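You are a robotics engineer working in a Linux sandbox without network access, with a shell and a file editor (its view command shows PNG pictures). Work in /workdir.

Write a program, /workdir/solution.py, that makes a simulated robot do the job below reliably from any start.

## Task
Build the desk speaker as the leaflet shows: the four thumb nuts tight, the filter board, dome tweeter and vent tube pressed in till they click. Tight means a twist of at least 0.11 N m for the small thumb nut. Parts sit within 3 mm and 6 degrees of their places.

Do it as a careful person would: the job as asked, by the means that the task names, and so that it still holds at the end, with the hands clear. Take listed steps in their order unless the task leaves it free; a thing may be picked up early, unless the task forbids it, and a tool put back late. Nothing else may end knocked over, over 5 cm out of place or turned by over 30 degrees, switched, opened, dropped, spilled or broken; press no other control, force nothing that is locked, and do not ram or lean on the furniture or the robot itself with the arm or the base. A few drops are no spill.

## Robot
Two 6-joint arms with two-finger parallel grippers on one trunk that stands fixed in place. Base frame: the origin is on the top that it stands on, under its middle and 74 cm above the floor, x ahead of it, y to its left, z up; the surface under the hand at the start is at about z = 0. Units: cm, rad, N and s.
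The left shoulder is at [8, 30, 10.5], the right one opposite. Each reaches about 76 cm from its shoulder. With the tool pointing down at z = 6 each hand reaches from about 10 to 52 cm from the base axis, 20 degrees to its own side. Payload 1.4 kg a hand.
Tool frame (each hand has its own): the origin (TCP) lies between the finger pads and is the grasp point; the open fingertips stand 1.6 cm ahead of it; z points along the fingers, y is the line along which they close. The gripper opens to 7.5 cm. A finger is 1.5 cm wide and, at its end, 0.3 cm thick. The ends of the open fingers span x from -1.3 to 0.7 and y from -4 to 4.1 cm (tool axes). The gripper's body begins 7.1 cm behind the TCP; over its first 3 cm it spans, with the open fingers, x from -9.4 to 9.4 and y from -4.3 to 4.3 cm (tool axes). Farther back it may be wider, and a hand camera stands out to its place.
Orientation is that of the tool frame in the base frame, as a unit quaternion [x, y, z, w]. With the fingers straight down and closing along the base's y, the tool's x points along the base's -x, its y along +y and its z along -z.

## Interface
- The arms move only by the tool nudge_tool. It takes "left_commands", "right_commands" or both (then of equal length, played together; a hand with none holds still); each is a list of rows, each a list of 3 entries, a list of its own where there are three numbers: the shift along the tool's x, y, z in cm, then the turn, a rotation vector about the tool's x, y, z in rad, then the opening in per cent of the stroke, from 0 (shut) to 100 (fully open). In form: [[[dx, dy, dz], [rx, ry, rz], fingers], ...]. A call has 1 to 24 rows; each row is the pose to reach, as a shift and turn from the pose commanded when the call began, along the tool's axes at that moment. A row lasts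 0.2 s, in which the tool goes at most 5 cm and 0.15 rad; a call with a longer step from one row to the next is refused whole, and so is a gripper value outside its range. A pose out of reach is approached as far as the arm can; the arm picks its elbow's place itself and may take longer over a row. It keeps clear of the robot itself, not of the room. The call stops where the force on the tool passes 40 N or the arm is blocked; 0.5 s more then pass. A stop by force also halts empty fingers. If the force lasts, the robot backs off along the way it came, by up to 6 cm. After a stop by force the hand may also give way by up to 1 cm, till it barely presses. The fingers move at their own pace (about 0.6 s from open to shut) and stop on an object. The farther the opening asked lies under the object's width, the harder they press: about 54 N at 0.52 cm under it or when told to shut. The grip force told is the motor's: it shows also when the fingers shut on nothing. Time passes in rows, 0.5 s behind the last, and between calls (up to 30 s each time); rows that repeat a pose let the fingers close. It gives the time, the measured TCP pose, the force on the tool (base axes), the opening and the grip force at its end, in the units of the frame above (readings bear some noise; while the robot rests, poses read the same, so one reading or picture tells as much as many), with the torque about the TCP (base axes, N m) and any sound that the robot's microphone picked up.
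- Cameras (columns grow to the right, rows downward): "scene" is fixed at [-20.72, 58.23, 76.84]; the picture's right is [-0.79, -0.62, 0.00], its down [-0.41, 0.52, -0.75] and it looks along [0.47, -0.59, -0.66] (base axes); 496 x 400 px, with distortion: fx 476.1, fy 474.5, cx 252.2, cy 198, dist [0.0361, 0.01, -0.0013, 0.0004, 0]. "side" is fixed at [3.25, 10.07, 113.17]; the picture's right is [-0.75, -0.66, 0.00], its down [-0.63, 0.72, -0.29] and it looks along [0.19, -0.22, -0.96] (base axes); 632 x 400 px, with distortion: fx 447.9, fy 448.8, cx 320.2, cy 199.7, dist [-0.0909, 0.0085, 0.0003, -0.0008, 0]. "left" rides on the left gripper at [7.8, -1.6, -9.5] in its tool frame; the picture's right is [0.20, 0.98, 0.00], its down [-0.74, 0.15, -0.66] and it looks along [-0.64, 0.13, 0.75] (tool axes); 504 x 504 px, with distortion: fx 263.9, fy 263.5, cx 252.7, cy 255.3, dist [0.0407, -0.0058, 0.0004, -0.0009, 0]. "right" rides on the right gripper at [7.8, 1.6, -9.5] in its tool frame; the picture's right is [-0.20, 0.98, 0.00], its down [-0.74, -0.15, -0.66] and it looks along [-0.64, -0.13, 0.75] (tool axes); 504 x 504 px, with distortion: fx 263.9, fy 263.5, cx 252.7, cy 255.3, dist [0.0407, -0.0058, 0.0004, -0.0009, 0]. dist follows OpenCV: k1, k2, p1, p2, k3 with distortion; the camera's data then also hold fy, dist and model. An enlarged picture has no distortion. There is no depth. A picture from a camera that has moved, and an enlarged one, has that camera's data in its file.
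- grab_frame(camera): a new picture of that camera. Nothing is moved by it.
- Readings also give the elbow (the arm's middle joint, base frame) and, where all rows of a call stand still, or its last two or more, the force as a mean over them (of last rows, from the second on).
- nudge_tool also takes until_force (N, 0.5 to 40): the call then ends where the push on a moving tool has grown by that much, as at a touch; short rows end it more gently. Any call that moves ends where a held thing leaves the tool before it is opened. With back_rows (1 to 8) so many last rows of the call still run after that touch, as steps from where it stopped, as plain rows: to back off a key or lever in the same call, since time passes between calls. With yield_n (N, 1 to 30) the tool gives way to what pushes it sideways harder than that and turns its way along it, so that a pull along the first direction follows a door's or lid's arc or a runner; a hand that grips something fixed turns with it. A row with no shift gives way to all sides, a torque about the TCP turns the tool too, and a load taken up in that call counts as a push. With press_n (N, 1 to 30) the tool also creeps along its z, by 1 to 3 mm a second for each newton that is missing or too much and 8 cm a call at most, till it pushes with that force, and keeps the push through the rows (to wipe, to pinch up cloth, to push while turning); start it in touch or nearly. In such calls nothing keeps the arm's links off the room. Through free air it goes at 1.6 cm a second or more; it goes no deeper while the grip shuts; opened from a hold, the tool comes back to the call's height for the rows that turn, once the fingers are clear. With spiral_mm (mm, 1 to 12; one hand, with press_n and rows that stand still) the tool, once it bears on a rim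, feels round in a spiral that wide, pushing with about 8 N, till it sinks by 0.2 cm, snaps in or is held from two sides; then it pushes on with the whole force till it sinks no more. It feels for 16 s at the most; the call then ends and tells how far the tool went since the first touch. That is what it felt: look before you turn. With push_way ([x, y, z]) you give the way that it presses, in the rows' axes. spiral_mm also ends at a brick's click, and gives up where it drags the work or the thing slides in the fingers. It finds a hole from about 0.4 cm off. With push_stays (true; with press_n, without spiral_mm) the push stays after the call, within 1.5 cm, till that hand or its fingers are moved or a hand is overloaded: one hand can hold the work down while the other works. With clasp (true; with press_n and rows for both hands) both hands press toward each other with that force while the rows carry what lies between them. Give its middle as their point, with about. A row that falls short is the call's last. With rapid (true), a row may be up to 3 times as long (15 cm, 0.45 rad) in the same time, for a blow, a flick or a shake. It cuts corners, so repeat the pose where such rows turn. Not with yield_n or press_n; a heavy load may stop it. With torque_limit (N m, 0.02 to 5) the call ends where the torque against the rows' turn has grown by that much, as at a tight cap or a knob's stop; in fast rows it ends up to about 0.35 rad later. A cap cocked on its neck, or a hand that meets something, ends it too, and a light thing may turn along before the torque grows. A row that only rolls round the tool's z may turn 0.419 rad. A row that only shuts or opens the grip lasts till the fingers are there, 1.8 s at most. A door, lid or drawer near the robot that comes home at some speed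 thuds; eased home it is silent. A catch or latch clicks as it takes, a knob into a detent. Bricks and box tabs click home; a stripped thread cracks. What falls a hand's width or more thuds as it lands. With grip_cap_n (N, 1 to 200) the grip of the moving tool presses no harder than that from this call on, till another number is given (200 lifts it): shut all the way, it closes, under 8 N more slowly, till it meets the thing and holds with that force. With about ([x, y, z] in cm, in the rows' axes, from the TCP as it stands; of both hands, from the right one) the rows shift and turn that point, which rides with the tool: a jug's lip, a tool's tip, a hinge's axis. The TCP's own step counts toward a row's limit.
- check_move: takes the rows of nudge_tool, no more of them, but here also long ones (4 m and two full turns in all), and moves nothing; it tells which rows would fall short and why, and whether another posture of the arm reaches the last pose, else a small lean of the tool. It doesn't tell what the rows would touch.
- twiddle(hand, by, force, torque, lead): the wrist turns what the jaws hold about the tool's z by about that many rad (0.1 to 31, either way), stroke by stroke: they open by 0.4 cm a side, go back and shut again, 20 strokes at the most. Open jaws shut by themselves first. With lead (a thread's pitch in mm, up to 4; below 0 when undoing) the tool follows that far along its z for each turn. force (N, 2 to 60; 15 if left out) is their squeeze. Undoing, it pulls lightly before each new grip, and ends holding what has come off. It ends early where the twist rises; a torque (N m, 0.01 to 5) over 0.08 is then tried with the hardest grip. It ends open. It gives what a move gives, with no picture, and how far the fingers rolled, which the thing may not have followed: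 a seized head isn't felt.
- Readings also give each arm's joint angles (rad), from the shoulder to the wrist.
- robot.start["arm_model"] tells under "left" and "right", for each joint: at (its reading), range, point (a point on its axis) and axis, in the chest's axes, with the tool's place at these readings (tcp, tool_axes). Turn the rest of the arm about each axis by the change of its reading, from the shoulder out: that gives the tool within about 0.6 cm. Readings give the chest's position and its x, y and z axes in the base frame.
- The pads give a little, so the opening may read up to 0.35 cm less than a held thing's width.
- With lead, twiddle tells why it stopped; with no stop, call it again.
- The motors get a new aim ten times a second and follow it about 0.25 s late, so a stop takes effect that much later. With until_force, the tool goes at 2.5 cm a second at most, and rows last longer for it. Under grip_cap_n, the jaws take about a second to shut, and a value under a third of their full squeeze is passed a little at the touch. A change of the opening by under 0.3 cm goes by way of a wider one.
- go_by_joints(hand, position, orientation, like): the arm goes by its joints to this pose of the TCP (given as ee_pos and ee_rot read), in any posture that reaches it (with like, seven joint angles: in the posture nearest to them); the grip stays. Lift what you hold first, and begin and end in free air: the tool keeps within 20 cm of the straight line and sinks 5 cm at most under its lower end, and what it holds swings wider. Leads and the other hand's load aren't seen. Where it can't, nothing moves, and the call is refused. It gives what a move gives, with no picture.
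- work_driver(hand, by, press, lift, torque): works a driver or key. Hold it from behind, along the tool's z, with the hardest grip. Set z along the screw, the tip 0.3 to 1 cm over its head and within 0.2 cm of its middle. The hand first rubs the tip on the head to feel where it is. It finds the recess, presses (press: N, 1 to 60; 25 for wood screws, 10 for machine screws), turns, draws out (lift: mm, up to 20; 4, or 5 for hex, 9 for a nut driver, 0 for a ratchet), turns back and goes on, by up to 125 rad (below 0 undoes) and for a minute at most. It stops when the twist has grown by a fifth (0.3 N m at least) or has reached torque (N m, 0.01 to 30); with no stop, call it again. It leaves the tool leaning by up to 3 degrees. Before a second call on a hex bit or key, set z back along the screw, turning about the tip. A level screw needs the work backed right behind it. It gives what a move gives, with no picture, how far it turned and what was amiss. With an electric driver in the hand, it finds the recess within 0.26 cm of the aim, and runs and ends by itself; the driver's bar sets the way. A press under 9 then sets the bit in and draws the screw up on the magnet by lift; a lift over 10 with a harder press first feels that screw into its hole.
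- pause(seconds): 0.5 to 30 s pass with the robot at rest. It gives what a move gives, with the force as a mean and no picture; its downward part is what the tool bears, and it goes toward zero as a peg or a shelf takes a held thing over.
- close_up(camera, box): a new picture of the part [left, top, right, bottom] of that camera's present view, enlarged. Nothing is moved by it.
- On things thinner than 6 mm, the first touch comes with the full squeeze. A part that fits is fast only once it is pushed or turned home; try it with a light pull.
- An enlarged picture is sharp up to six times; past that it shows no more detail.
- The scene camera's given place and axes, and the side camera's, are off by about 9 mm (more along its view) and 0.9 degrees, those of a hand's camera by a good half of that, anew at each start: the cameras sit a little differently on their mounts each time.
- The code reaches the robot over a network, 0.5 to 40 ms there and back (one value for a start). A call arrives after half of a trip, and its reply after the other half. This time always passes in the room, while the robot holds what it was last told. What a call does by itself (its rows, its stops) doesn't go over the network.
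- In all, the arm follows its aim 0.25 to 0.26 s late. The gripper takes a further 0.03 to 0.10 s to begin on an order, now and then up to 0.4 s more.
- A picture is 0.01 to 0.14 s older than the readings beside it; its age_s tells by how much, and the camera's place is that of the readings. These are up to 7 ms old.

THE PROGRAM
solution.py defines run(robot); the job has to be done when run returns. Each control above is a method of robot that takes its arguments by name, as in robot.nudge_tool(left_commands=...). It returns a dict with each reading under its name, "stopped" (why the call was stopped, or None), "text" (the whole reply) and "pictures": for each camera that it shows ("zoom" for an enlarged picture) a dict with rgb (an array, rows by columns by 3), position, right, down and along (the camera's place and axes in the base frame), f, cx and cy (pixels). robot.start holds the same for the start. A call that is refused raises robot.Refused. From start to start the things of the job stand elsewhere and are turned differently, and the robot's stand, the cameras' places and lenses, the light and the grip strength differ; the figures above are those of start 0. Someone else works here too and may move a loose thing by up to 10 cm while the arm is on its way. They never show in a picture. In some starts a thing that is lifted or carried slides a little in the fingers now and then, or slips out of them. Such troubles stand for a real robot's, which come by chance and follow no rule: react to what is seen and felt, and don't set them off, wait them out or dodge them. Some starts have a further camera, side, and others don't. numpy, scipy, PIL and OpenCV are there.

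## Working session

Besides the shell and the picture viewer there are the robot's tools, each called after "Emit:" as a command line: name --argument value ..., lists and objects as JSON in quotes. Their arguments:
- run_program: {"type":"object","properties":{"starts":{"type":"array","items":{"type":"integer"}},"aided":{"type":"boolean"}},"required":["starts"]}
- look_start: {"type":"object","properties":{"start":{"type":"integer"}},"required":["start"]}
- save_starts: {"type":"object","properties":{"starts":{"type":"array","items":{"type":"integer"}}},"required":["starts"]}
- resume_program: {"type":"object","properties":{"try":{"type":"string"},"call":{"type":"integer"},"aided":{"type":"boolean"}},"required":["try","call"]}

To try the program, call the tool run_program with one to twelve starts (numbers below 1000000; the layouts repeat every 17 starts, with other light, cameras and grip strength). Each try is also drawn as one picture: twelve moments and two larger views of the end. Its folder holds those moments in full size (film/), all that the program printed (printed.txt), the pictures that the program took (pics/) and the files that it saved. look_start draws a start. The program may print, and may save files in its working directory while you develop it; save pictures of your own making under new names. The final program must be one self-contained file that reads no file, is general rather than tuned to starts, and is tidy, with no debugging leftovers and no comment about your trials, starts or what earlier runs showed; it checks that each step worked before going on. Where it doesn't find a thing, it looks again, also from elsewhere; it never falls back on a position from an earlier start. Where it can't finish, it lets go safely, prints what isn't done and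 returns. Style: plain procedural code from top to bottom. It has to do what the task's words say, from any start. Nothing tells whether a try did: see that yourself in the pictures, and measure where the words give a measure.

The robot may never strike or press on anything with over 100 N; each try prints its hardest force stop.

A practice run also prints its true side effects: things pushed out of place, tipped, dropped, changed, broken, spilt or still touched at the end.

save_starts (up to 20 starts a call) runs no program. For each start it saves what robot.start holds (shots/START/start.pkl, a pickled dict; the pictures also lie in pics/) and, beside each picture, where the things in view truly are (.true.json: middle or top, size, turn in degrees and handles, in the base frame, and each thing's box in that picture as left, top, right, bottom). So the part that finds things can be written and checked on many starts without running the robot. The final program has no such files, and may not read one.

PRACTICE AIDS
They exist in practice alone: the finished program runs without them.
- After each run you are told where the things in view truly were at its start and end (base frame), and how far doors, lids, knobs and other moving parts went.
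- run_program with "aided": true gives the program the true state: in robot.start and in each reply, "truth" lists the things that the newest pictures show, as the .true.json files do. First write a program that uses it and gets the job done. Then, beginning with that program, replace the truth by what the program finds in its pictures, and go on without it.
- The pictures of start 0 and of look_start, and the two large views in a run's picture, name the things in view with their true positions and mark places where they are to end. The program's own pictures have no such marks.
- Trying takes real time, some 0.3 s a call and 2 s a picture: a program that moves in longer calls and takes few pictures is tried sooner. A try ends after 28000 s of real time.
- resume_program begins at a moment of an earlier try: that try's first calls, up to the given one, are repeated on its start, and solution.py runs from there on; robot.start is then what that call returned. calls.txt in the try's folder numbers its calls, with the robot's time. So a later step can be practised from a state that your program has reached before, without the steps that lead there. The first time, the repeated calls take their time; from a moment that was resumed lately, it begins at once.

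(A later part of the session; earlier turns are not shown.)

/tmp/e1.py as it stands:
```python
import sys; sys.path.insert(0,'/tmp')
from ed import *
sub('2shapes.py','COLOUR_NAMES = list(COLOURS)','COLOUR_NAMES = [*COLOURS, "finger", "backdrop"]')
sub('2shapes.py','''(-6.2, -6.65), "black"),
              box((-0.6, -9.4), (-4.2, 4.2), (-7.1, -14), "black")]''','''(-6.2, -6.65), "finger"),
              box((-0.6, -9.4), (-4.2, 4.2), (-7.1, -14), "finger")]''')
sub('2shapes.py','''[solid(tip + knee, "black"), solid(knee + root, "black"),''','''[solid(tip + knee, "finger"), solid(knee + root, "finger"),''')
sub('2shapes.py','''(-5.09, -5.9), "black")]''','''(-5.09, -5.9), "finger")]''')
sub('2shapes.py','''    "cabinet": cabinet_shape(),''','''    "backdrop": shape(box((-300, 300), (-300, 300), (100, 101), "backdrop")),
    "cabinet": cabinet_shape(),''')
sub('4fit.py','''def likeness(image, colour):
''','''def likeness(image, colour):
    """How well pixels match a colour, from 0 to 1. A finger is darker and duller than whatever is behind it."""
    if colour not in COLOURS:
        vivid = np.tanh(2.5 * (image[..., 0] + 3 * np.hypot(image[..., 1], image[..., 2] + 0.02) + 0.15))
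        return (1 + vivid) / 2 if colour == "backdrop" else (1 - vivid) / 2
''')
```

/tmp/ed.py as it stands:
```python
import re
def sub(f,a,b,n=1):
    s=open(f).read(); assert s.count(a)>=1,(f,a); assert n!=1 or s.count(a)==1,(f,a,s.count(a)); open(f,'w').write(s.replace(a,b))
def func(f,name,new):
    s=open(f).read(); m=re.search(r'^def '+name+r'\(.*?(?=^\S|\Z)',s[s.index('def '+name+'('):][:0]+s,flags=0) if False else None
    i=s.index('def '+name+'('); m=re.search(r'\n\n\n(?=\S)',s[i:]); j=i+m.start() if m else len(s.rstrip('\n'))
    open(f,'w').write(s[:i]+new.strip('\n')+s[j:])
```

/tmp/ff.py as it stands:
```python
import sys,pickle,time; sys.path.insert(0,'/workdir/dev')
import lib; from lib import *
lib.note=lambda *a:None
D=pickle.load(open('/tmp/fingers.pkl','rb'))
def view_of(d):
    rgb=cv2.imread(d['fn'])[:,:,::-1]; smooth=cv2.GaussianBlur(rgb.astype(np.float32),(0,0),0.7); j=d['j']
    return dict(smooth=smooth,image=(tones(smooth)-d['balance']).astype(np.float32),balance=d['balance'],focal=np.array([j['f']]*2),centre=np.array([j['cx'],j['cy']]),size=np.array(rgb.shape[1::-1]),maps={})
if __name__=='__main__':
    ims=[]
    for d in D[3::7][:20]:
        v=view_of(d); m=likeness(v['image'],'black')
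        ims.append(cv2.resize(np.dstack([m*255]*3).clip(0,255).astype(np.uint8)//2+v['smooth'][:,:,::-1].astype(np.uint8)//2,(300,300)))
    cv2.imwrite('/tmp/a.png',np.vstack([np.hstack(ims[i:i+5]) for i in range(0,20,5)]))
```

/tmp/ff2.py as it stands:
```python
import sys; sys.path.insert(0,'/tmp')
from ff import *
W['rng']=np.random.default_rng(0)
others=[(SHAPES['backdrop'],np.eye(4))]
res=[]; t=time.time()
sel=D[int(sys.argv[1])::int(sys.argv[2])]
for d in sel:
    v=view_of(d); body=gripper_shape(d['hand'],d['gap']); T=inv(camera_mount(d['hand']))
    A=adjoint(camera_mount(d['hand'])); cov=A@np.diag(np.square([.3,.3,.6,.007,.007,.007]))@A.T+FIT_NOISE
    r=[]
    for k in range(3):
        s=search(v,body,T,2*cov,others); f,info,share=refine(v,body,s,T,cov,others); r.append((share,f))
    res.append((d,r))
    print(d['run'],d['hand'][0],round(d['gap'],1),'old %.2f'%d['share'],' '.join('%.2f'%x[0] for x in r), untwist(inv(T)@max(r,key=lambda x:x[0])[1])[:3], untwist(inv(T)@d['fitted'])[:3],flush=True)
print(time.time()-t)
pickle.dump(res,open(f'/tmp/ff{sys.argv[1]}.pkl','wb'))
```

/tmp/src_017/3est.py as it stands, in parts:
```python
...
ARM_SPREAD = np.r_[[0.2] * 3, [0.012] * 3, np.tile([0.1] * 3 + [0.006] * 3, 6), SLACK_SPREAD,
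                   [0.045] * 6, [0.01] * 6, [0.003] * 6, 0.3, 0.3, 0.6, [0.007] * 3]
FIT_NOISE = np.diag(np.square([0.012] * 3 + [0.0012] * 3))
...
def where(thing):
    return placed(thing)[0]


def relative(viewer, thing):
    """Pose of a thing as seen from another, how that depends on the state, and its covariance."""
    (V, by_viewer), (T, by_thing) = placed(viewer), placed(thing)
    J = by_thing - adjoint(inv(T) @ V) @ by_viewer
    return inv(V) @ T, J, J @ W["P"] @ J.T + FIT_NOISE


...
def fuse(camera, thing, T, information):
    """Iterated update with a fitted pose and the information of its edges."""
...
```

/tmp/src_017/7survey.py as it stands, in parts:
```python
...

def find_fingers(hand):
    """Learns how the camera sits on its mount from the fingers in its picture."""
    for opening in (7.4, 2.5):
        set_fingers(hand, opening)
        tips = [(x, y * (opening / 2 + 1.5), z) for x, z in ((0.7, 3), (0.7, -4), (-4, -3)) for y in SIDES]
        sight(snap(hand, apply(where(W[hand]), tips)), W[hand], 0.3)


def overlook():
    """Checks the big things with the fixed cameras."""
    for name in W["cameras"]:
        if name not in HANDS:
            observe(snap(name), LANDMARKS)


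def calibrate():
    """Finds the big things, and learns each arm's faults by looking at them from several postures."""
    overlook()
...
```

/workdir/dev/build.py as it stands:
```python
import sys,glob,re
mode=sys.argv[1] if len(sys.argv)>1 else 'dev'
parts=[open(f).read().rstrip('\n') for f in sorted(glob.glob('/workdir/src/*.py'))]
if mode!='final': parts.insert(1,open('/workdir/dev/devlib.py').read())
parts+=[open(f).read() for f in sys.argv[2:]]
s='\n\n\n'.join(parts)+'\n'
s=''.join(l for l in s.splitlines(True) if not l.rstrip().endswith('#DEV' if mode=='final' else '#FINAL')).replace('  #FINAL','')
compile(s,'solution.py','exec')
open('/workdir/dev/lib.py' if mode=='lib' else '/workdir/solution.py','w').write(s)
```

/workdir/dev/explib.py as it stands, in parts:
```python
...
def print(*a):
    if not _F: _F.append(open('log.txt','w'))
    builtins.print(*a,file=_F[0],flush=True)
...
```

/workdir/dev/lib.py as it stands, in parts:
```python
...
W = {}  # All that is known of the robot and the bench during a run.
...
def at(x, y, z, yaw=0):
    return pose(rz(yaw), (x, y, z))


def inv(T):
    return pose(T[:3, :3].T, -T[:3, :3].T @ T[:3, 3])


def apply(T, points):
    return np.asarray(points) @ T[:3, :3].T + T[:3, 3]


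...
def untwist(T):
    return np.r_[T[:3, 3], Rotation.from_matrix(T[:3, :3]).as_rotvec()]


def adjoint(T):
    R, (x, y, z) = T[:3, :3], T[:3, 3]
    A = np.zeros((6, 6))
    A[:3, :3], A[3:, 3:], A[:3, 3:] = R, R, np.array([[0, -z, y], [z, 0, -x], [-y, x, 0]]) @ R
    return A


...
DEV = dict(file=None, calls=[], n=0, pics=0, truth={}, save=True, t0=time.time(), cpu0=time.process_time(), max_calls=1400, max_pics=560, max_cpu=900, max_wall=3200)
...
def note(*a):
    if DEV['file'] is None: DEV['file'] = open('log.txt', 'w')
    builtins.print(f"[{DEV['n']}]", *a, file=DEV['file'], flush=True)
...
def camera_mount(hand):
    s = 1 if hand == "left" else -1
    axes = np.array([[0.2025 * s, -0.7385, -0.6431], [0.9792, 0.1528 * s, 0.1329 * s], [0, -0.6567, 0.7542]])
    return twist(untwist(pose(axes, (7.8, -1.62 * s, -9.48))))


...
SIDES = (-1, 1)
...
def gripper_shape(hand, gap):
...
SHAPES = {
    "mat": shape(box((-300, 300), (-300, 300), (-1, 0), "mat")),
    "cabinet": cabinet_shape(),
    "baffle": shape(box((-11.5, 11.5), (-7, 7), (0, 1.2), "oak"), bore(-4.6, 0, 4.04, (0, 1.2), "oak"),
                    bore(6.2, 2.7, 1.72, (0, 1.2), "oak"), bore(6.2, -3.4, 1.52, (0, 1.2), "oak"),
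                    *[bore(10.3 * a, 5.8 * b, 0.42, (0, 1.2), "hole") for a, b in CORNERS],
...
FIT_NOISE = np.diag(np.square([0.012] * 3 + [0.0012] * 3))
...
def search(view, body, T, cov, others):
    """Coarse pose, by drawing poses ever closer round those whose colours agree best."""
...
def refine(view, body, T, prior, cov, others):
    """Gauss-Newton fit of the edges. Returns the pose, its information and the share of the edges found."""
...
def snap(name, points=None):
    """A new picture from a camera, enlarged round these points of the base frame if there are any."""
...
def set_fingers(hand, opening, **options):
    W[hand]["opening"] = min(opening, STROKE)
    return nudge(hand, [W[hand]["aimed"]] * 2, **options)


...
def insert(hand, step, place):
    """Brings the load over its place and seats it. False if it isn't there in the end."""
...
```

```bash
cd /workdir; echo "import os; os.chdir('/workdir/src')" >> /tmp/ed.py;  python3 /tmp/e1.py; python3 dev/build.py lib; (OMP_NUM_THREADS=1 python3 /tmp/ff2.py 0 4 > /tmp/o0 & OMP_NUM_THREADS=1 python3 /tmp/ff2.py 3 4 > /tmp/o1; wait); paste /tmp/o0 /tmp/o1 | sed 's/_start/_/g' | cut -c1-200
```

```text
012_0 l 7.5 old 0.51 0.41 0.62 0.41 [-0.07 -0.26 -0.12] [-0.08 -0.26 -0.12]	012_0 r 2.5 old 0.72 0.38 0.79 0.78 [-0.27 -0.1  -0.34] [-0.28 -0.1  -0.32]
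012_1 l 7.5 old 0.43 0.62 0.63 0.63 [0.63 0.48 0.08] [0.64 0.48 0.07]	012_1 r 2.5 old 0.60 0.70 0.68 0.68 [ 0.22 -0.16  0.24] [ 0.37 -0.15  0.07]
012_10 l 7.5 old 0.51 0.61 0.60 0.61 [ 0.42  0.7  -0.02] [ 0.41  0.69 -0.01]	012_10 r 2.5 old 0.16 0.26 0.30 0.29 [-0.02  0.35  0.1 ] [-0.57  0.4   0.82]
012_12 l 7.5 old 0.43 0.58 0.44 0.42 [0.01 0.31 0.06] [ 0.02  0.3  -0.04]	012_12 r 2.5 old 0.53 0.68 0.68 0.69 [-0.47 -0.16  0.53] [-0.37 -0.17  0.42]
012_14 l 7.5 old 0.31 0.65 0.65 0.65 [-0.77  0.02  0.91] [-0.63  0.05  0.55]	012_14 r 2.5 old 0.44 0.67 0.67 0.67 [-0.3   0.03  0.29] [-0.14  0.06  0.01]
012_3 l 7.5 old 0.47 0.38 0.39 0.51 [ 0.85 -0.35 -0.41] [ 0.82 -0.37 -0.43]	012_3 r 2.5 old 0.64 0.72 0.75 0.75 [-0.02 -0.72  0.16] [ 0.02 -0.7   0.06]
012_4 l 7.5 old 0.45 0.64 0.64 0.64 [ 0.43 -0.24 -0.61] [ 0.45 -0.24 -0.65]	012_4 r 2.5 old 0.47 0.62 0.61 0.61 [0.06 0.24 0.55] [0.28 0.22 0.26]
012_5 l 7.5 old 0.42 0.41 0.41 0.41 [-0.26 -0.05  0.06] [-0.21 -0.11 -0.36]	012_5 r 2.5 old 0.59 0.71 0.72 0.71 [-0.4   0.25  0.18] [-0.35  0.27  0.07]
012_7 l 7.5 old 0.53 0.39 0.40 0.40 [-0.65  0.04  0.17] [-0.63  0.02 -0.11]	012_7 r 2.5 old 0.63 0.71 0.72 0.70 [ 0.05 -0.3   0.39] [ 0.1  -0.29  0.25]
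012_8 l 7.5 old 0.44 0.45 0.44 0.45 [-0.16  0.18  0.05] [-0.12  0.16 -0.25]	012_8 r 2.5 old 0.53 0.66 0.69 0.67 [-0.4   0.07  0.42] [-0.37  0.08  0.33]
014_51 l 7.5 old 0.51 0.61 0.60 0.61 [-0.5   0.34  0.78] [-0.5   0.33  0.77]	014_51 r 2.4 old 0.62 0.30 0.35 0.56 [ 0.86  0.17 -0.53] [ 0.92  0.19 -0.65]
014_52 l 7.5 old 0.36 0.56 0.56 0.57 [-0.38  0.33  0.36] [-0.36  0.34  0.3 ]	014_52 r 2.5 old 0.43 0.66 0.73 0.68 [-0.58 -1.    0.6 ] [-0.57 -1.    0.58]
014_55 l 7.5 old 0.37 0.57 0.57 0.57 [ 0.27 -0.36  0.05] [ 0.26 -0.36  0.06]	014_55 r 2.4 old 0.54 0.80 0.80 0.79 [-0.87 -0.29  0.6 ] [-0.88 -0.29  0.59]
014_57 l 7.5 old 0.39 0.63 0.63 0.63 [-0.08  0.46  0.75] [-0.08  0.46  0.74]	014_57 r 2.5 old 0.57 0.67 0.66 0.65 [-0.73 -0.11  0.36] [-0.6  -0.08  0.07]
014_58 l 7.5 old 0.48 0.61 0.62 0.62 [-0.76  0.55  0.61] [-0.76  0.54  0.61]	014_58 r 2.5 old 0.54 0.66 0.66 0.66 [-0.52 -0.13  0.91] [-0.52 -0.13  0.88]
014_59 l 7.5 old 0.18 0.30 0.29 0.30 [ 0.95 -0.14 -0.2 ] [ 1.   -0.12 -0.23]	014_59 r 2.5 old 0.44 0.62 0.61 0.60 [0.52 0.36 0.17] [0.56 0.38 0.05]
014_60 l 7.5 old 0.41 0.57 0.61 0.60 [ 0.05 -0.05  0.19] [ 0.05 -0.05  0.19]	014_60 r 2.5 old 0.15 0.21 0.37 0.33 [ 0.11  0.25 -0.1 ] [-0.06  0.24  0.27]
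014_60 l 7.5 old 0.34 0.58 0.58 0.58 [ 0.04 -0.04  0.2 ] [ 0.05 -0.04  0.19]	014_60 r 2.5 old 0.19 0.37 0.37 0.34 [0.03 0.24 0.07] [-0.08  0.24  0.27]
014_60 l 7.5 old 0.35 0.59 0.62 0.61 [ 0.06 -0.05  0.18] [ 0.07 -0.04  0.18]	014_60 r 2.5 old 0.12 0.19 0.34 0.34 [ 0.08  0.25 -0.02] [-0.05  0.34  0.48]
014_61 l 7.5 old 0.40 0.59 0.59 0.57 [-0.56 -0.68  0.34] [-0.53 -0.69  0.23]	014_61 r 2.5 old 0.25 0.36 0.34 0.28 [ 0.31 -0.01 -0.08] [-0.38 -0.02  0.76]
014_62 l 7.5 old 0.47 0.57 0.57 0.57 [-0.32 -0.11 -0.07] [-0.33 -0.11 -0.06]	014_62 r 2.5 old 0.21 0.33 0.32 0.35 [ 0.77  0.46 -0.19] [0.15 0.54 0.5 ]
014_62 l 7.5 old 0.49 0.65 0.65 0.66 [-0.32 -0.11 -0.07] [-0.32 -0.11 -0.06]	014_62 r 2.5 old 0.32 0.57 0.57 0.66 [ 0.78  0.46 -0.43] [ 0.74  0.48 -0.29]
014_63 l 7.5 old 0.28 0.66 0.61 0.61 [ 0.78 -0.47 -0.28] [ 0.71 -0.5   0.11]	014_63 r 2.5 old 0.48 0.61 0.63 0.67 [0.22 0.16 0.09] [0.17 0.15 0.2 ]
014_66 l 7.5 old 0.46 0.44 0.45 0.44 [-0.19 -0.21  0.08] [-0.17 -0.2  -0.21]	014_66 r 2.5 old 0.34 0.81 0.52 0.82 [-0.42 -0.45 -0.19] [-0.57 -0.5   0.35]
014_67 l 7.5 old 0.44 0.53 0.52 0.51 [ 0.37  0.11 -0.18] [ 0.36  0.15 -0.08]	014_67 r 2.5 old 0.51 0.58 0.60 0.59 [-0.1   0.03  0.63] [0.02 0.01 0.54]
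015_19 l 7.5 old 0.21 0.31 0.29 0.30 [ 0.28 -0.07  0.02] [-0.4  -0.32  0.51]	015_19 r 2.5 old 0.56 0.53 0.54 0.70 [-0.74  0.28  1.06] [-0.75  0.28  1.04]
015_30 l 7.5 old 0.17 0.41 0.42 0.39 [-0.89 -0.07  0.25] [-0.25 -0.04  0.68]	015_30 r 2.5 old 0.20 0.70 0.68 0.70 [-0.22 -0.31  0.29] [-0.19 -0.3   0.18]
015_36 l 7.5 old 0.22 0.40 0.39 0.39 [0.36 0.47 0.02] [-0.36  0.29  0.9 ]	015_36 r 2.5 old 0.45 0.82 0.81 0.80 [-0.19 -0.12  0.21] [-0.23 -0.13  0.45]
015_47 l 7.5 old 0.14 0.36 0.36 0.29 [ 0.68 -0.71 -0.37] [ 0.05 -0.98  0.62]	015_47 r 2.5 old 0.20 0.41 0.43 0.45 [-0.79 -0.8   0.3 ] [-0.33 -0.68 -0.5 ]
015_54 l 7.5 old 0.47 0.39 0.38 0.39 [-0.68 -0.54  0.23] [-0.65 -0.5  -0.07]	015_54 r 2.5 old 0.61 0.78 0.79 0.78 [-0.26 -0.17 -0.06] [-0.27 -0.19 -0.04]
015_56 l 7.5 old 0.45 0.66 0.43 0.66 [-0.37 -0.28 -0.13] [-0.4  -0.32 -0.19]	015_56 r 2.5 old 0.47 0.68 0.60 0.68 [-0.1  -0.04  0.51] [-0.06 -0.02  0.42]
015_65 l 7.5 old 0.43 0.43 0.45 0.42 [ 0.83  0.29 -0.19] [ 0.83  0.25 -0.46]	015_65 r 2.5 old 0.45 0.77 0.78 0.77 [-0.39 -0.24 -0.12] [-0.31 -0.23 -0.09]
015_68 l 7.5 old 0.48 0.59 0.58 0.58 [ 0.1   0.2  -0.12] [ 0.06  0.18 -0.05]	015_68 r 2.5 old 0.65 0.69 0.56 0.55 [-0.37  0.62  0.02] [-0.37  0.61  0.02]
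015_72 l 7.5 old 0.44 0.55 0.56 0.57 [-0.72 -0.17  0.26] [-0.72 -0.18  0.27]	015_72 r 2.5 old 0.37 0.81 0.82 0.81 [-0.36 -0.19 -0.21] [-0.32 -0.14  0.03]
015_75 l 7.5 old 0.51 0.69 0.61 0.63 [-0.11  0.82 -0.19] [-0.13  0.83 -0.1 ]	015_75 r 2.5 old 0.64 0.76 0.46 0.74 [-0.15 -0.34  0.24] [-0.08 -0.34  0.09]
015_77 l 7.5 old 0.29 0.63 0.42 0.64 [-0.65  0.22  0.18] [-0.75  0.23  0.62]	015_77 r 2.5 old 0.38 0.61 0.61 0.62 [-0.8   0.23  1.02] [-0.86  0.22  1.07]
015_78 l 7.5 old 0.38 0.52 0.50 0.51 [-0.27 -0.71  0.12] [-0.23 -0.7   0.06]	015_78 r 2.5 old 0.43 0.56 0.55 0.55 [-0.06  0.24  0.1 ] [ 0.03  0.28 -0.15]
017_101 l 7.5 old 0.21 0.26 0.30 0.32 [-0.16  0.71 -0.13] [-0.22  0.69 -0.09]	017_101 r 2.5 old 0.27 0.52 0.80 0.81 [ 0.29 -0.44 -0.74] [-0.72 -0.57  0.66]
017_104 l 7.5 old 0.33 0.60 0.60 0.59 [-0.29  0.41  0.51] [-0.28  0.4   0.5 ]	017_104 r 2.5 old 0.58 0.67 0.72 0.69 [-0.46  0.02 -0.02] [-0.49  0.    0.03]
017_85 l 7.5 old 0.50 0.66 0.66 0.67 [-0.36 -0.23  0.78] [-0.37 -0.23  0.77]	017_85 r 2.5 old 0.68 0.76 0.81 0.65 [-0.1  -0.33 -0.46] [-0.11 -0.33 -0.46]
017_86 l 7.5 old 0.22 0.44 0.44 0.30 [ 0.62  0.01 -0.64] [ 0.68 -0.01 -0.14]	017_86 r 2.4 old 0.22 0.26 0.28 0.27 [-0.22  0.81  0.49] [-0.23  0.81  0.49]
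017_87 l 7.5 old 0.25 0.37 0.36 0.56 [ 0.56 -0.2  -0.18] [ 0.27 -0.32  0.3 ]	017_87 r 2.5 old 0.64 0.40 0.52 0.52 [-0.59 -0.1  -0.43] [-0.56 -0.12 -0.46]
017_88 l 7.5 old 0.46 0.58 0.53 0.62 [ 0.21 -0.07 -0.18] [ 0.16 -0.1  -0.11]	017_88 r 2.5 old 0.63 0.48 0.50 0.47 [-1.35 -0.74  0.77] [-1.03 -0.66  0.23]
017_89 l 7.5 old 0.33 0.62 0.62 0.62 [ 0.38 -0.21  0.02] [ 0.43 -0.2  -0.1 ]	017_89 r 2.5 old 0.50 0.68 0.72 0.70 [0.   0.14 0.16] [0.06 0.15 0.03]
017_90 l 7.5 old 0.39 0.63 0.62 0.62 [-0.3   0.09 -0.2 ] [-0.3   0.08 -0.2 ]	017_90 r 2.6 old 0.27 0.42 0.41 0.42 [-0.7  -0.28  0.78] [ 0.12 -0.17  0.16]
017_90 l 7.5 old 0.45 0.54 0.54 0.54 [-0.32  0.12 -0.03] [-0.35  0.1  -0.05]	017_90 r 2.5 old 0.36 0.82 0.84 0.84 [-0.04 -0.2  -0.51] [-0.91 -0.55  1.26]
017_92 l 7.5 old 0.44 0.66 0.65 0.65 [ 0.26 -0.03 -0.69] [ 0.27 -0.03 -0.69]	017_92 r 2.5 old 0.34 0.71 0.70 0.69 [-0.29 -0.2   0.14] [-0.24 -0.16  0.2 ]
017_94 l 7.5 old 0.31 0.59 0.60 0.59 [-0.77  0.02  0.11] [-0.81 -0.01  0.52]	017_94 r 2.5 old 0.18 0.75 0.73 0.75 [ 0.01 -0.25 -0.02] [-0.08 -0.28  0.15]
017_95 l 7.5 old 0.47 0.55 0.43 0.43 [ 0.29 -0.2  -0.27] [ 0.36 -0.25 -0.4 ]	017_95 r 2.5 old 0.44 0.72 0.71 0.76 [-0.66 -0.19 -0.13] [-1.22 -0.22  0.59]
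017_98 l 7.5 old 0.14 0.28 0.25 0.27 [ 0.21 -0.28  0.13] [ 0.38 -0.28  0.51]	017_98 r 2.5 old 0.41 0.82 0.81 0.82 [ 0.14 -0.23  0.21] [ 0.23 -0.22  0.02]
8.700013637542725	7.038519382476807
```

```bash
cd /workdir; cat > /tmp/ff3.py <<'E'
import sys; sys.path.insert(0,'/tmp')
from ff import *
W['rng']=np.random.default_rng(0)
others=[(SHAPES['backdrop'],np.eye(4))]
res=[]; t=time.time()
pairs=[D[i:i+2] for i in range(0,len(D),2)][int(sys.argv[1])::2]
def multi(v,body,T,cov):
    s=refine(v,body,search(v,body,T,2*cov,others),T,cov,others)[0]
    ray=apply(s,(0,0,1.2)); ray/=np.linalg.norm(ray)
    return [refine(v,body,at(*ray*k)@s,T,cov,others) for k in np.arange(-1.25,1.3,.25)]
for a,b in pairs:
    T=inv(camera_mount(a['hand'])); A=adjoint(camera_mount(a['hand'])); cov=A@np.diag(np.square([.3,.3,.6,.007,.007,.007]))@A.T+FIT_NOISE
    vs=[(view_of(d),gripper_shape(d['hand'],d['gap'])) for d in (a,b)]
    fits=[multi(v,body,T,cov) for v,body in vs]
    best=[max(f,key=lambda x:x[2]) for f in fits]
    joint=[]
    for f in fits[0]+fits[1]:
        r=[refine(v,body,f[0],f[0],np.linalg.inv(f[1]+np.linalg.inv(cov))+FIT_NOISE,others) for v,body in vs]
        joint.append((r[0][2]+r[1][2],r))
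    j=max(joint,key=lambda x:x[0])[1]
    dep=lambda X:np.linalg.norm(apply(X,(0,0,1.2)))-np.linalg.norm(apply(T,(0,0,1.2)))
    print(a['run'],a['hand'][0],'sh %.2f %.2f  joint %.2f %.2f  depth %5.2f %5.2f  joint %5.2f %5.2f old %5.2f'%(best[0][2],best[1][2],j[0][2],j[1][2],dep(best[0][0]),dep(best[1][0]),dep(j[0][0]),dep(j[1][0]),dep(b['fitted'])),flush=True)
    res.append((a,b,j))
print(time.time()-t)
pickle.dump(res,open(f'/tmp/ff{sys.argv[1]}.pkl','wb'))
E
(OMP_NUM_THREADS=1 python3 /tmp/ff3.py 0 > /tmp/o0 & OMP_NUM_THREADS=1 python3 /tmp/ff3.py 1 > /tmp/o1; wait); paste /tmp/o0 /tmp/o1 | sed 's/_start/_/g' | cut -c1-200
```

```text
012_0 l sh 0.64 0.70  joint 0.61 0.74  depth -0.18  0.03  joint -0.07  0.05 old -0.05	012_0 r sh 0.64 0.83  joint 0.59 0.82  depth -0.32 -0.08  joint -0.29 -0.11 old -0.08
012_1 l sh 0.64 0.79  joint 0.63 0.72  depth -0.22 -0.15  joint -0.22 -0.23 old -0.24	012_1 r sh 0.64 0.74  joint 0.63 0.54  depth -0.23  0.13  joint -0.14 -0.11 old -0.14
012_10 l sh 0.61 0.81  joint 0.57 0.73  depth -0.15 -0.16  joint -0.12 -0.10 old -0.15	012_10 r sh 0.60 0.58  joint 0.59 0.61  depth -1.32 -0.88  joint -1.34 -1.34 old  0.95
012_12 l sh 0.62 0.77  joint 0.61 0.75  depth -0.00 -0.08  joint -0.05 -0.07 old  0.03	012_12 r sh 0.61 0.70  joint 0.56 0.69  depth  0.62  0.90  joint  0.73  0.76 old  0.58
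012_14 l sh 0.64 0.62  joint 0.65 0.63  depth  1.18  1.33  joint  1.18  1.21 old  0.80	012_14 r sh 0.64 0.67  joint 0.62 0.60  depth -0.04  0.40  joint  0.07  0.12 old  0.09
012_3 l sh 0.61 0.73  joint 0.60 0.72  depth -0.85 -0.88  joint -0.93 -0.88 old -0.83	012_3 r sh 0.64 0.75  joint 0.59 0.73  depth -0.00  0.24  joint  0.14  0.16 old  0.14
012_4 l sh 0.67 0.68  joint 0.68 0.63  depth -0.85 -0.63  joint -0.85 -0.84 old -0.78	012_4 r sh 0.67 0.62  joint 0.66 0.56  depth  0.30 -0.06  joint  0.30  0.34 old  0.02
012_5 l sh 0.66 0.71  joint 0.65 0.60  depth -0.11  0.08  joint -0.11 -0.09 old -0.18	012_5 r sh 0.62 0.71  joint 0.63 0.71  depth  0.10  0.24  joint  0.20  0.27 old  0.23
012_7 l sh 0.70 0.77  joint 0.65 0.68  depth  0.16 -0.23  joint  0.26  0.27 old  0.32	012_7 r sh 0.60 0.81  joint 0.59 0.80  depth  0.17  0.12  joint  0.07  0.11 old  0.18
012_8 l sh 0.63 0.74  joint 0.58 0.70  depth -0.20  0.25  joint -0.21 -0.26 old -0.08	012_8 r sh 0.61 0.72  joint 0.60 0.71  depth  0.25  0.49  joint  0.47  0.48 old  0.47
014_51 l sh 0.62 0.76  joint 0.62 0.75  depth  0.96  1.01  joint  0.96  0.97 old  0.97	014_51 r sh 0.68 0.72  joint 0.71 0.75  depth -1.21 -1.21  joint -1.21 -1.20 old -1.08
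014_52 l sh 0.59 0.74  joint 0.59 0.73  depth  0.70  0.62  joint  0.70  0.71 old  0.49	014_52 r sh 0.60 0.78  joint 0.55 0.79  depth  0.74  0.84  joint  0.80  0.84 old  0.95
014_55 l sh 0.60 0.62  joint 0.58 0.62  depth -0.03 -0.04  joint -0.06 -0.05 old -0.11	014_55 r sh 0.56 0.80  joint 0.54 0.77  depth  0.85  1.02  joint  1.04  1.05 old  1.03
014_57 l sh 0.63 0.75  joint 0.57 0.74  depth  0.71  0.75  joint  0.71  0.75 old  0.73	014_57 r sh 0.66 0.73  joint 0.52 0.73  depth  0.26  0.67  joint  0.47  0.64 old  0.42
014_58 l sh 0.62 0.78  joint 0.57 0.76  depth  1.01  1.08  joint  0.97  0.95 old  1.00	014_58 r sh 0.58 0.66  joint 0.56 0.66  depth  1.02  1.05  joint  1.04  1.05 old  1.03
014_59 l sh 0.75 0.71  joint 0.76 0.47  depth -1.88 -1.56  joint -1.88 -1.85 old -1.13	014_59 r sh 0.61 0.66  joint 0.65 0.56  depth -0.34 -0.84  joint -0.43 -0.41 old -0.32
014_60 l sh 0.60 0.59  joint 0.56 0.59  depth  0.12 -0.11  joint  0.28  0.30 old  0.13	014_60 r sh 0.72 0.75  joint 0.54 0.73  depth -1.17 -0.91  joint -1.01 -0.92 old  0.23
014_60 l sh 0.58 0.65  joint 0.57 0.66  depth  0.13  0.30  joint  0.19  0.21 old  0.13	014_60 r sh 0.63 0.80  joint 0.57 0.80  depth -1.18 -0.88  joint -1.01 -0.88 old  0.24
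014_60 l sh 0.61 0.60  joint 0.58 0.57  depth  0.11 -0.11  joint  0.10  0.12 old  0.12	014_60 r sh 0.67 0.49  joint 0.69 0.56  depth -1.19 -1.50  joint -1.19 -1.19 old  0.38
014_61 l sh 0.61 0.69  joint 0.60 0.70  depth  0.55  0.54  joint  0.55  0.55 old  0.43	014_61 r sh 0.57 0.67  joint 0.56 0.68  depth -0.98 -0.70  joint -0.82 -0.70 old  0.83
014_62 l sh 0.65 0.74  joint 0.54 0.68  depth  0.18 -0.14  joint  0.10  0.09 old  0.17	014_62 r sh 0.62 0.66  joint 0.64 0.69  depth -0.99 -1.00  joint -1.04 -1.00 old  0.26
014_62 l sh 0.66 0.74  joint 0.65 0.68  depth  0.17 -0.30  joint  0.17  0.19 old  0.11	014_62 r sh 0.62 0.67  joint 0.58 0.66  depth -1.14 -1.48  joint -0.98 -0.92 old -0.70
014_63 l sh 0.67 0.64  joint 0.65 0.60  depth -0.73 -1.08  joint -0.72 -0.69 old -0.39	014_63 r sh 0.60 0.67  joint 0.60 0.68  depth -0.17 -0.08  joint -0.14 -0.08 old  0.04
014_66 l sh 0.66 0.71  joint 0.66 0.70  depth -0.23 -0.07  joint -0.13 -0.07 old -0.07	014_66 r sh 0.70 0.86  joint 0.64 0.83  depth -0.09  0.11  joint  0.05  0.07 old  0.68
014_67 l sh 0.58 0.79  joint 0.62 0.73  depth -0.21 -0.14  joint -0.21 -0.19 old -0.24	014_67 r sh 0.69 0.64  joint 0.60 0.60  depth  0.48  0.12  joint  0.51  0.56 old  0.42
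015_19 l sh 0.56 0.77  joint 0.44 0.76  depth -0.86 -0.49  joint -0.68 -0.51 old -0.02	015_19 r sh 0.58 0.70  joint 0.58 0.70  depth  1.28  1.26  joint  1.28  1.26 old  1.25
015_30 l sh 0.66 0.77  joint 0.59 0.75  depth  0.36  0.62  joint  0.51  0.53 old  1.03	015_30 r sh 0.52 0.77  joint 0.50 0.77  depth  0.16  0.25  joint  0.21  0.25 old  0.30
015_36 l sh 0.60 0.77  joint 0.50 0.76  depth -0.48 -0.30  joint -0.35 -0.30 old -0.26	015_36 r sh 0.61 0.80  joint 0.60 0.79  depth  0.19  0.30  joint  0.19  0.20 old  0.52
015_47 l sh 0.59 0.75  joint 0.49 0.74  depth -1.21 -0.86  joint -1.03 -0.89 old -0.03	015_47 r sh 0.62 0.76  joint 0.60 0.74  depth -0.01  0.20  joint  0.13  0.15 old -0.10
015_54 l sh 0.63 0.71  joint 0.59 0.70  depth  0.18  0.36  joint  0.29  0.31 old  0.31	015_54 r sh 0.68 0.79  joint 0.68 0.59  depth -0.26  0.13  joint -0.26 -0.23 old  0.14
015_56 l sh 0.62 0.70  joint 0.62 0.59  depth  0.02  0.32  joint  0.10  0.16 old  0.08	015_56 r sh 0.59 0.68  joint 0.58 0.61  depth  0.32  0.47  joint  0.31  0.33 old  0.38
015_65 l sh 0.64 0.82  joint 0.63 0.81  depth -0.94 -0.97  joint -0.94 -0.96 old -0.79	015_65 r sh 0.66 0.80  joint 0.65 0.64  depth -0.13  0.14  joint -0.13 -0.11 old  0.15
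015_68 l sh 0.64 0.76  joint 0.64 0.69  depth -0.10  0.12  joint -0.10 -0.06 old -0.01	015_68 r sh 0.68 0.73  joint 0.67 0.73  depth  0.05  0.13  joint  0.05  0.06 old  0.18
015_72 l sh 0.57 0.59  joint 0.56 0.60  depth  0.73  1.29  joint  0.66  0.67 old  0.62	015_72 r sh 0.61 0.84  joint 0.66 0.82  depth  0.05  0.04  joint -0.00  0.07 old  0.24
015_75 l sh 0.68 0.81  joint 0.69 0.77  depth  0.06  0.09  joint  0.05  0.06 old  0.14	015_75 r sh 0.63 0.77  joint 0.63 0.74  depth  0.11  0.28  joint  0.11  0.14 old  0.16
015_77 l sh 0.65 0.75  joint 0.65 0.70  depth  0.56  0.67  joint  0.56  0.56 old  0.72	015_77 r sh 0.61 0.62  joint 0.60 0.63  depth  1.24  1.26  joint  1.25  1.27 old  1.34
015_78 l sh 0.59 0.66  joint 0.52 0.66  depth  0.23  0.36  joint  0.31  0.36 old  0.14	015_78 r sh 0.60 0.66  joint 0.56 0.63  depth -0.31 -0.02  joint -0.11 -0.01 old -0.16
017_101 l sh 0.60 0.75  joint 0.55 0.81  depth -1.04 -0.65  joint -0.90 -0.70 old  0.39	017_101 r sh 0.54 0.83  joint 0.64 0.83  depth -0.98 -0.73  joint -0.87 -0.74 old  1.02
017_104 l sh 0.60 0.73  joint 0.60 0.68  depth  0.63  0.36  joint  0.63  0.65 old  0.63	017_104 r sh 0.68 0.74  joint 0.62 0.73  depth  0.08  0.25  joint  0.14  0.24 old  0.31
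017_85 l sh 0.66 0.66  joint 0.61 0.58  depth  0.81  0.45  joint  0.84  0.88 old  0.85	017_85 r sh 0.69 0.81  joint 0.60 0.73  depth -0.60 -0.23  joint -0.60 -0.55 old -0.25
017_86 l sh 0.74 0.72  joint 0.68 0.62  depth -1.19 -0.79  joint -1.28 -1.32 old -0.28	017_86 r sh 0.68 0.73  joint 0.70 0.73  depth -0.89 -0.88  joint -0.89 -0.88 old  0.45
017_87 l sh 0.56 0.64  joint 0.50 0.65  depth -0.53 -0.41  joint -0.45 -0.43 old -0.22	017_87 r sh 0.76 0.86  joint 0.75 0.86  depth -0.47 -0.30  joint -0.47 -0.30 old -0.00
017_88 l sh 0.59 0.70  joint 0.57 0.69  depth -0.34 -0.24  joint -0.28 -0.24 old -0.19	017_88 r sh 0.64 0.76  joint 0.62 0.75  depth  0.71  0.90  joint  0.72  0.80 old  0.89
017_89 l sh 0.61 0.63  joint 0.62 0.59  depth -0.13 -0.30  joint -0.22 -0.21 old -0.33	017_89 r sh 0.68 0.72  joint 0.66 0.64  depth -0.11  0.10  joint -0.17 -0.17 old -0.03
017_90 l sh 0.63 0.76  joint 0.57 0.66  depth  0.03  0.49  joint  0.03  0.05 old  0.03	017_90 r sh 0.68 0.83  joint 0.48 0.83  depth -0.71 -0.33  joint -0.54 -0.34 old  0.08
017_90 l sh 0.63 0.78  joint 0.55 0.75  depth  0.04  0.19  joint  0.14  0.25 old  0.20	017_90 r sh 0.66 0.85  joint 0.51 0.85  depth -0.55 -0.38  joint -0.53 -0.39 old  1.62
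017_92 l sh 0.66 0.70  joint 0.66 0.59  depth -0.77 -0.44  joint -0.77 -0.75 old -0.67	017_92 r sh 0.67 0.70  joint 0.67 0.59  depth -0.11  0.31  joint -0.12 -0.09 old  0.33
017_94 l sh 0.60 0.74  joint 0.62 0.71  depth  0.55  0.84  joint  0.67  0.85 old  0.92	017_94 r sh 0.62 0.76  joint 0.54 0.75  depth -0.06  0.01  joint  0.00  0.12 old  0.20
017_95 l sh 0.59 0.71  joint 0.63 0.72  depth -0.55 -0.37  joint -0.45 -0.37 old -0.58	017_95 r sh 0.63 0.78  joint 0.52 0.79  depth -0.06  0.32  joint  0.11  0.32 old  1.23
017_98 l sh 0.36 0.73  joint 0.48 0.75  depth -0.10 -0.14  joint -0.27 -0.15 old  0.38	017_98 r sh 0.57 0.82  joint 0.58 0.79  depth  0.15  0.11  joint  0.15  0.16 old -0.10
55.23995542526245	55.1763641834259
```

```bash
cd /workdir; cat > /tmp/e2.py <<'E'
import sys; sys.path.insert(0,'/tmp')
from ed import *
func('7survey.py','find_fingers','''
def find_fingers(hand):
    """Learns how the camera sits on its mount from the fingers in its picture, trying them at several distances."""
    arm, backdrop = W[hand], [(SHAPES["backdrop"], np.eye(4))]
    for opening, distances in ((7.4, np.arange(-2, 2.1, 0.15)), (2.5, (-0.1, 0, 0.1))):
        set_fingers(hand, opening)
        view = snap(hand, apply(where(arm), [(x, y * (opening / 2 + 1.5), z) for x, z in ((0.7, 3), (0.7, -4), (-4, -3)) for y in SIDES]))
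        (T, _, cov), fits = relative(view["camera"], arm), []
        for _ in range(2):
            start = refine(view, arm["shape"], search(view, arm["shape"], T, 2 * cov, backdrop), T, cov, backdrop)[0]
            tips = apply(start, (0, 0, 1.2))
            fits += [refine(view, arm["shape"], at(*tips * d / np.linalg.norm(tips)) @ start, T, cov, backdrop) for d in distances]
        fitted, information, share = max(fits, key=lambda fit: fit[2])
        note("fingers", hand, f"share {share:.2f}", untwist(inv(T) @ fitted)[:3])  #DEV
        if share > 0.3:
            fuse(view["camera"], arm, fitted, information)
''')
sub('7survey.py','for opening, distances in','for opening, depths in'); sub('7survey.py','for d in distances]','for d in depths]')
sub('3est.py','0.3, 0.3, 0.6, [0.007] * 3','0.35, 0.35, 0.7, [0.007] * 3')
E
python3 /tmp/e2.py; L=runs/017_start87/log.txt; a=$(grep -n "CHECKPOINT step 2 " $L | cut -d: -f1); b=$(grep -n "CHECKPOINT step 3 " $L | cut -d: -f1); sed -n "$a,${b}p" $L | cut -c1-230
```

```text
[141] CHECKPOINT step 2 call 141 cpu 42 wall 428
[142] fit scene pic46 cabinet loose share 0.57 col 0.99 blur 0.1 d [-0.02  0.03  0.02] [-0. -0. -0.]
[142] fit scene pic46 baffle loose share 0.58 col 0.98 blur 0.1 d [0.   0.   0.01] [ 0. -0.  0.]
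[142] fit scene pic46 holder loose share 0.49 col 0.99 blur 0.2 d [0.05 0.03 0.  ] [-0.   0.   0.2]
[142] fit scene pic46 driver loose share 0.56 col 0.66 blur 1.2 d [-0. -0.  0.] [ 0. -0. -0.]
[142] bolts 68.0 0.09401360353892965 0.033843571238159044 2.2190585429624403
[142] leaflet 1.1 False
[143] fit side pic47 cabinet loose share 0.75 col 0.99 blur 0.2 d [ 0.02 -0.05 -0.01] [-0.  0. -0.]
[143] fit side pic47 baffle loose share 0.74 col 0.98 blur 0.1 d [-0.01  0.    0.01] [ 0. -0. -0.]
[143] fit side pic47 holder loose share 0.56 col 1.00 blur 0.3 d [-0.05 -0.02 -0.  ] [ 0.   0.  -0.4]
[143] fit side pic47 driver loose share 0.68 col 0.74 blur 1.2 d [-0.01 -0.   -0.  ] [ 0.  0. -0.]
[143] bolts 65.75 0.03486525668486483 0.030524662495119922 2.691053844702539
[143] leaflet 1.1 False
[143] PLAN brace ('left', 0, 0, 0, True, 0.61)
[143] travel left [ 0.98  0.54  1.23  1.34  1.55 -0.58] 45
[144] nudge_tool left t=243.2 rows 15  at [28.89  0.17  9.73] lag [-0.13 -0.15 -0.09] F [-0.4, 0.0, 0.7] gap 2.36 0.1 
[145] fit left pic48 brace loose share 0.79 col 0.99 blur 6.5 d [-0.57 -0.1   0.06] [ 0.  -0.  -0.7]
[146] nudge_tool left t=246.1 rows 11  at [29.04  0.04  6.59] lag [ 0.03 -0.05  0.02] F [0.3, 0.5, -0.7] gap 2.36 0.1 
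[147] fit left pic49 brace loose share 0.82 col 1.00 blur 2.1 d [0.09 0.05 0.01] [ 0. -0. -0.]
[148] nudge_tool left t=248.5 rows 9  at [29.17 -0.03  6.22] lag [-0.04  0.08 -0.01] F [-1.0, 0.9, 0.1] gap 2.36 0.1 
[148] settle [-0.04  0.07 -0.01] [ 0.04 -0.06 -0.06]
[149] nudge_tool left t=249.7 rows 2  at [29.18 -0.03  6.22] lag [-0.01 -0.01 -0.  ] F [-0.4, 0.3, -0.5] gap 0.86 60.2 
[150] nudge_tool left t=251.0 rows 4  at [29.13  0.04  9.92] lag [ 0.03 -0.09  0.33] F [-0.4, 0.6, -1.9] gap 0.86 60.2 
[151] fit left pic50 brace held share 0.57 col 0.97 blur 4.1 d [0.04 0.   0.03] [-0.2 -1.  -1. ]
[151] fit left pic50 brace held share 0.57 col 0.97 blur 11.3 d [ 0.04 -0.    0.03] [-0.3 -1.  -1. ]
[151] travel left [0.03 0.06 1.7  1.35 1.59 0.05] 46
[152] nudge_tool left t=255.9 rows 19  at [30.77 29.25 13.98] lag [-0.01  0.02 -0.19] F [-0.3, -1.1, 1.2] gap 0.84 59.4 
[153] fit left pic51 cabinet loose share 0.64 col 0.97 blur 2.6 d [ 0.05  0.02 -0.03] [ 0. -0. -0.]
[154] fit left pic52 brace held share 0.42 col 0.82 blur 1.3 d [ 0.   -0.01 -0.  ] [-0.1 -0.1 -0.1]
[154] fit left pic52 brace held share 0.63 col 0.92 blur 10.5 d [-0.07 -0.55 -0.8 ] [-4.   0.5  0.2]
[154] SLID brace [-0.07 -0.55 -0.8  -0.07  0.01  0.  ]
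[155] nudge_tool left t=259.3 rows 10  at [30.92 29.34 14.15] lag [-0.07 -0.03  0.06] F [0.1, 0.5, -1.0] gap 0.84 60.1 
[156] fit left pic53 cabinet loose share 0.54 col 0.97 blur 1.1 d [-0.03 -0.02  0.01] [ 0.  -0.  -0.1]
[156] fit left pic53 brace held share 0.67 col 0.91 blur 1.4 d [-0.    0.   -0.06] [-0.1 -0.1  0.1]
[157] nudge_tool left t=261.8 rows 9  at [30.78 29.33 13.97] lag [0.07 0.01 0.  ] F [-0.8, 0.1, 0.2] gap 0.84 59.9 
[157] settle [ 0.09 -0.04  0.01] [ 0.03 -0.16  0.15]
[158] nudge_tool left t=264.1 rows 9  at [30.94 29.31 13.98] lag [-0.09  0.   -0.01] F [0.9, 0.2, -1.5] gap 0.84 60.4 
[158] settle [-0.11 -0.01 -0.  ] [0.01 0.16 0.24]
[159] nudge_tool left t=266.4 rows 9  at [30.85 29.31 14.02] lag [ 0.01 -0.01 -0.04] F [-1.3, 0.7, -0.7] gap 0.84 59.5 
[159] settle [ 0.02 -0.01 -0.04] [ 0.   -0.12 -0.01]
[160] nudge_tool left t=267.9 rows 5  at [30.86 29.26 13.  ] lag [-0.    0.06 -0.12] F [2.1, 1.0, 1.6] gap 0.84 59.7 
[160] ENTER brace 0 [ 0.03 -0.02 -0.68] [-0.17  0.04 -0.12]
[161] nudge_tool left t=269.1 rows 14 {'until_force': 8} at [30.75 29.29 12.81] lag [ 0.11  0.02 -6.57] F [-0.5, 0.4, -0.9] gap 0.84 59.9 stopped in row 3 (left hand): the force on the tool changed by
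[162] fit left pic54 cabinet loose share 0.52 col 0.93 blur 1.2 d [0.01 0.01 0.  ] [ 0.  -0.   0.1]
[162] fit left pic54 brace held share 0.69 col 0.92 blur 1.3 d [-0.01  0.02  0.01] [ 0.1  0.  -0.3]
[163] nudge_tool left t=270.7 rows 15 {'until_force': 12.0} at [30.77 29.27 12.41] lag [ 0.08  0.05 -6.75] F [1.1, 0.3, -1.8] gap 0.82 60.1 stopped in row 4 (left hand): the force on the tool changed by
[163] PUSH brace [ 0.02 -0.03  4.74] [ 0.37  0.02 -0.46]
[164] nudge_tool left t=271.8 rows 2  at [30.79 29.27 12.4 ] lag [ 0.07  0.03 -0.  ] F [0.0, 0.2, -0.8] gap 2.01 0.0 
[165] nudge_tool left t=273.5 rows 6  at [30.55 29.28 19.43] lag [ 0.24  0.01 -0.03] F [-3.1, 0.5, -3.2] gap 2.01 0.0 
[166] fit left pic55 cabinet loose share 0.56 col 0.96 blur 1.9 d [-0.01  0.05 -0.02] [ 0.1 -0.  -0.1]
[166] fit left pic55 brace loose share 0.49 col 0.99 blur 2.9 d [-0.02 -0.01  0.06] [ 0.1  0.3 -0.9]
[166] PLACED brace True [-0.01 -0.    2.44] [ 0.07  0.29 -0.92] False TRUE in cabinet [1.8 0.6 7.6] foot [2.2, 13.0] yaw -180 tilt 30 cabinet [31.1, 27.5, 3.6] 90.0
[167] nudge_tool left t=274.9 rows 2  at [30.6  29.3  19.48] lag [ 0.2  -0.03 -0.05] F [-0.9, 0.2, -1.4] gap 0.0 42.8 
[168] nudge_tool left t=278.4 rows 15  at [30.88 29.26 12.22] lag [-0.2   0.06 -0.5 ] F [-0.2, -0.9, 1.4] gap 0.0 42.5 
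[168] settle [-0.21  0.1  -0.48] [ 0.01  1.2  -0.3 ]
[169] nudge_tool left t=280.8 rows 9  at [31.19 29.34 11.93] lag [-0.49  0.03 -0.19] F [1.0, -0.2, 4.6] gap 0.0 42.7 
[169] settle [-0.53  0.02 -0.18] [-0.02  1.38  0.21]
[170] nudge_tool left t=282.2 rows 11 {'until_force': 12} at [32.12 29.33 11.24] lag [-1.42  0.04 -4.57] F [-1.2, 0.2, -0.3] gap 0.0 42.6 stopped in row 5 (left hand): the force on the tool changed by
[170] PRESS brace 12 2.5265350119799734 False
[171] nudge_tool left t=283.3 rows 3  at [32.55 29.34 10.84] lag [-1.86  0.01 -0.97] F [2.8, -1.1, 6.2] gap 0.0 42.3 
[172] nudge_tool left t=284.4 rows 2  at [31.97 29.33 10.27] lag [-1.27  0.05 -0.37] F [1.5, 0.0, 1.1] gap 2.01 0.0 
[173] nudge_tool left t=285.8 rows 4  at [32.47 29.31 13.94] lag [-0.5   0.01  0.2 ] F [-2.6, -0.3, -2.6] gap 2.01 0.0 
[174] fit left pic56 cabinet loose share 0.52 col 0.94 blur 1.6 d [ 0.03  0.01 -0.01] [-0. -0.  0.]
[174] fit left pic56 brace loose share 0.30 col 0.95 blur 2.6 d [-0.05 -0.01  0.13] [ 0.2 -0.3 -1.4]
[174] PLACED brace None [ 0.   -0.    2.53] [-0.  0.  0.] False TRUE in cabinet [1.7 0.7 7. ] foot [1.2, 12.9] yaw -180 tilt 37 cabinet [31.1, 27.6, 3.6] 90.0
[175] nudge_tool left t=287.3 rows 2  at [32.48 29.28 14.03] lag [-0.5   0.04  0.12] F [1.5, -0.1, 0.0] gap 0.0 45.7 
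[176] nudge_tool left t=290.0 rows 11  at [31.38 29.35 11.88] lag [-0.7   0.02 -0.04] F [1.0, -0.3, -0.2] gap 0.0 46.0 
[176] settle [-0.74  0.03 -0.05] [-0.07  2.14  0.03]
[177] nudge_tool left t=292.3 rows 9  at [31.24 29.37 11.92] lag [-0.54 -0.03 -0.09] F [1.2, 0.1, 1.4] gap 0.0 45.9 
[177] settle [-0.59  0.01 -0.08] [-0.13  1.46  0.02]
[178] nudge_tool left t=295.4 rows 13 {'until_force': 19} at [34.79 29.3   8.61] lag [-4.12  0.06 -2.99] F [3.6, 0.7, 17.9] gap 0.0 46.2 
[179] nudge_tool left t=296.5 rows 3  at [34.52 29.27  8.84] lag [-3.84  0.11 -1.67] F [2.6, 0.3, 7.5] gap 0.0 46.1 
[179] PRESS brace 19 0.13116712136371156 False
[180] nudge_tool left t=298.1 rows 5  at [31.37 29.37  9.64] lag [-0.67  0.    0.27] F [0.3, 0.4, -0.3] gap 0.0 45.8 
[181] nudge_tool left t=299.2 rows 2  at [30.34 29.45  9.84] lag [ 0.36 -0.1   0.08] F [-1.3, -0.6, -0.2] gap 2.01 0.0 
[182] nudge_tool left t=300.5 rows 4  at [29.74 29.5  13.57] lag [ 0.61 -0.03  0.18] F [-2.2, -0.5, -1.4] gap 2.01 0.1 
[183] fit left pic57 cabinet loose share 0.50 col 0.97 blur 1.8 d [ 0.04  0.13 -0.01] [ 0.2 -0.1  0.1]
[183] fit left pic57 brace loose share 0.37 col 0.90 blur 3.0 d [ 0.01 -0.01  0.05] [0.5 0.1 0. ]
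[183] PLACED brace None [0.   0.   0.13] [0. 0. 0.] False TRUE in cabinet [1.5 2.4 7. ] foot [1.2, 12.7] yaw -184 tilt 90 cabinet [31.1, 27.6, 3.6] 90.0
[183] CHECKPOINT step 3 call 183 cpu 47 wall 559
```

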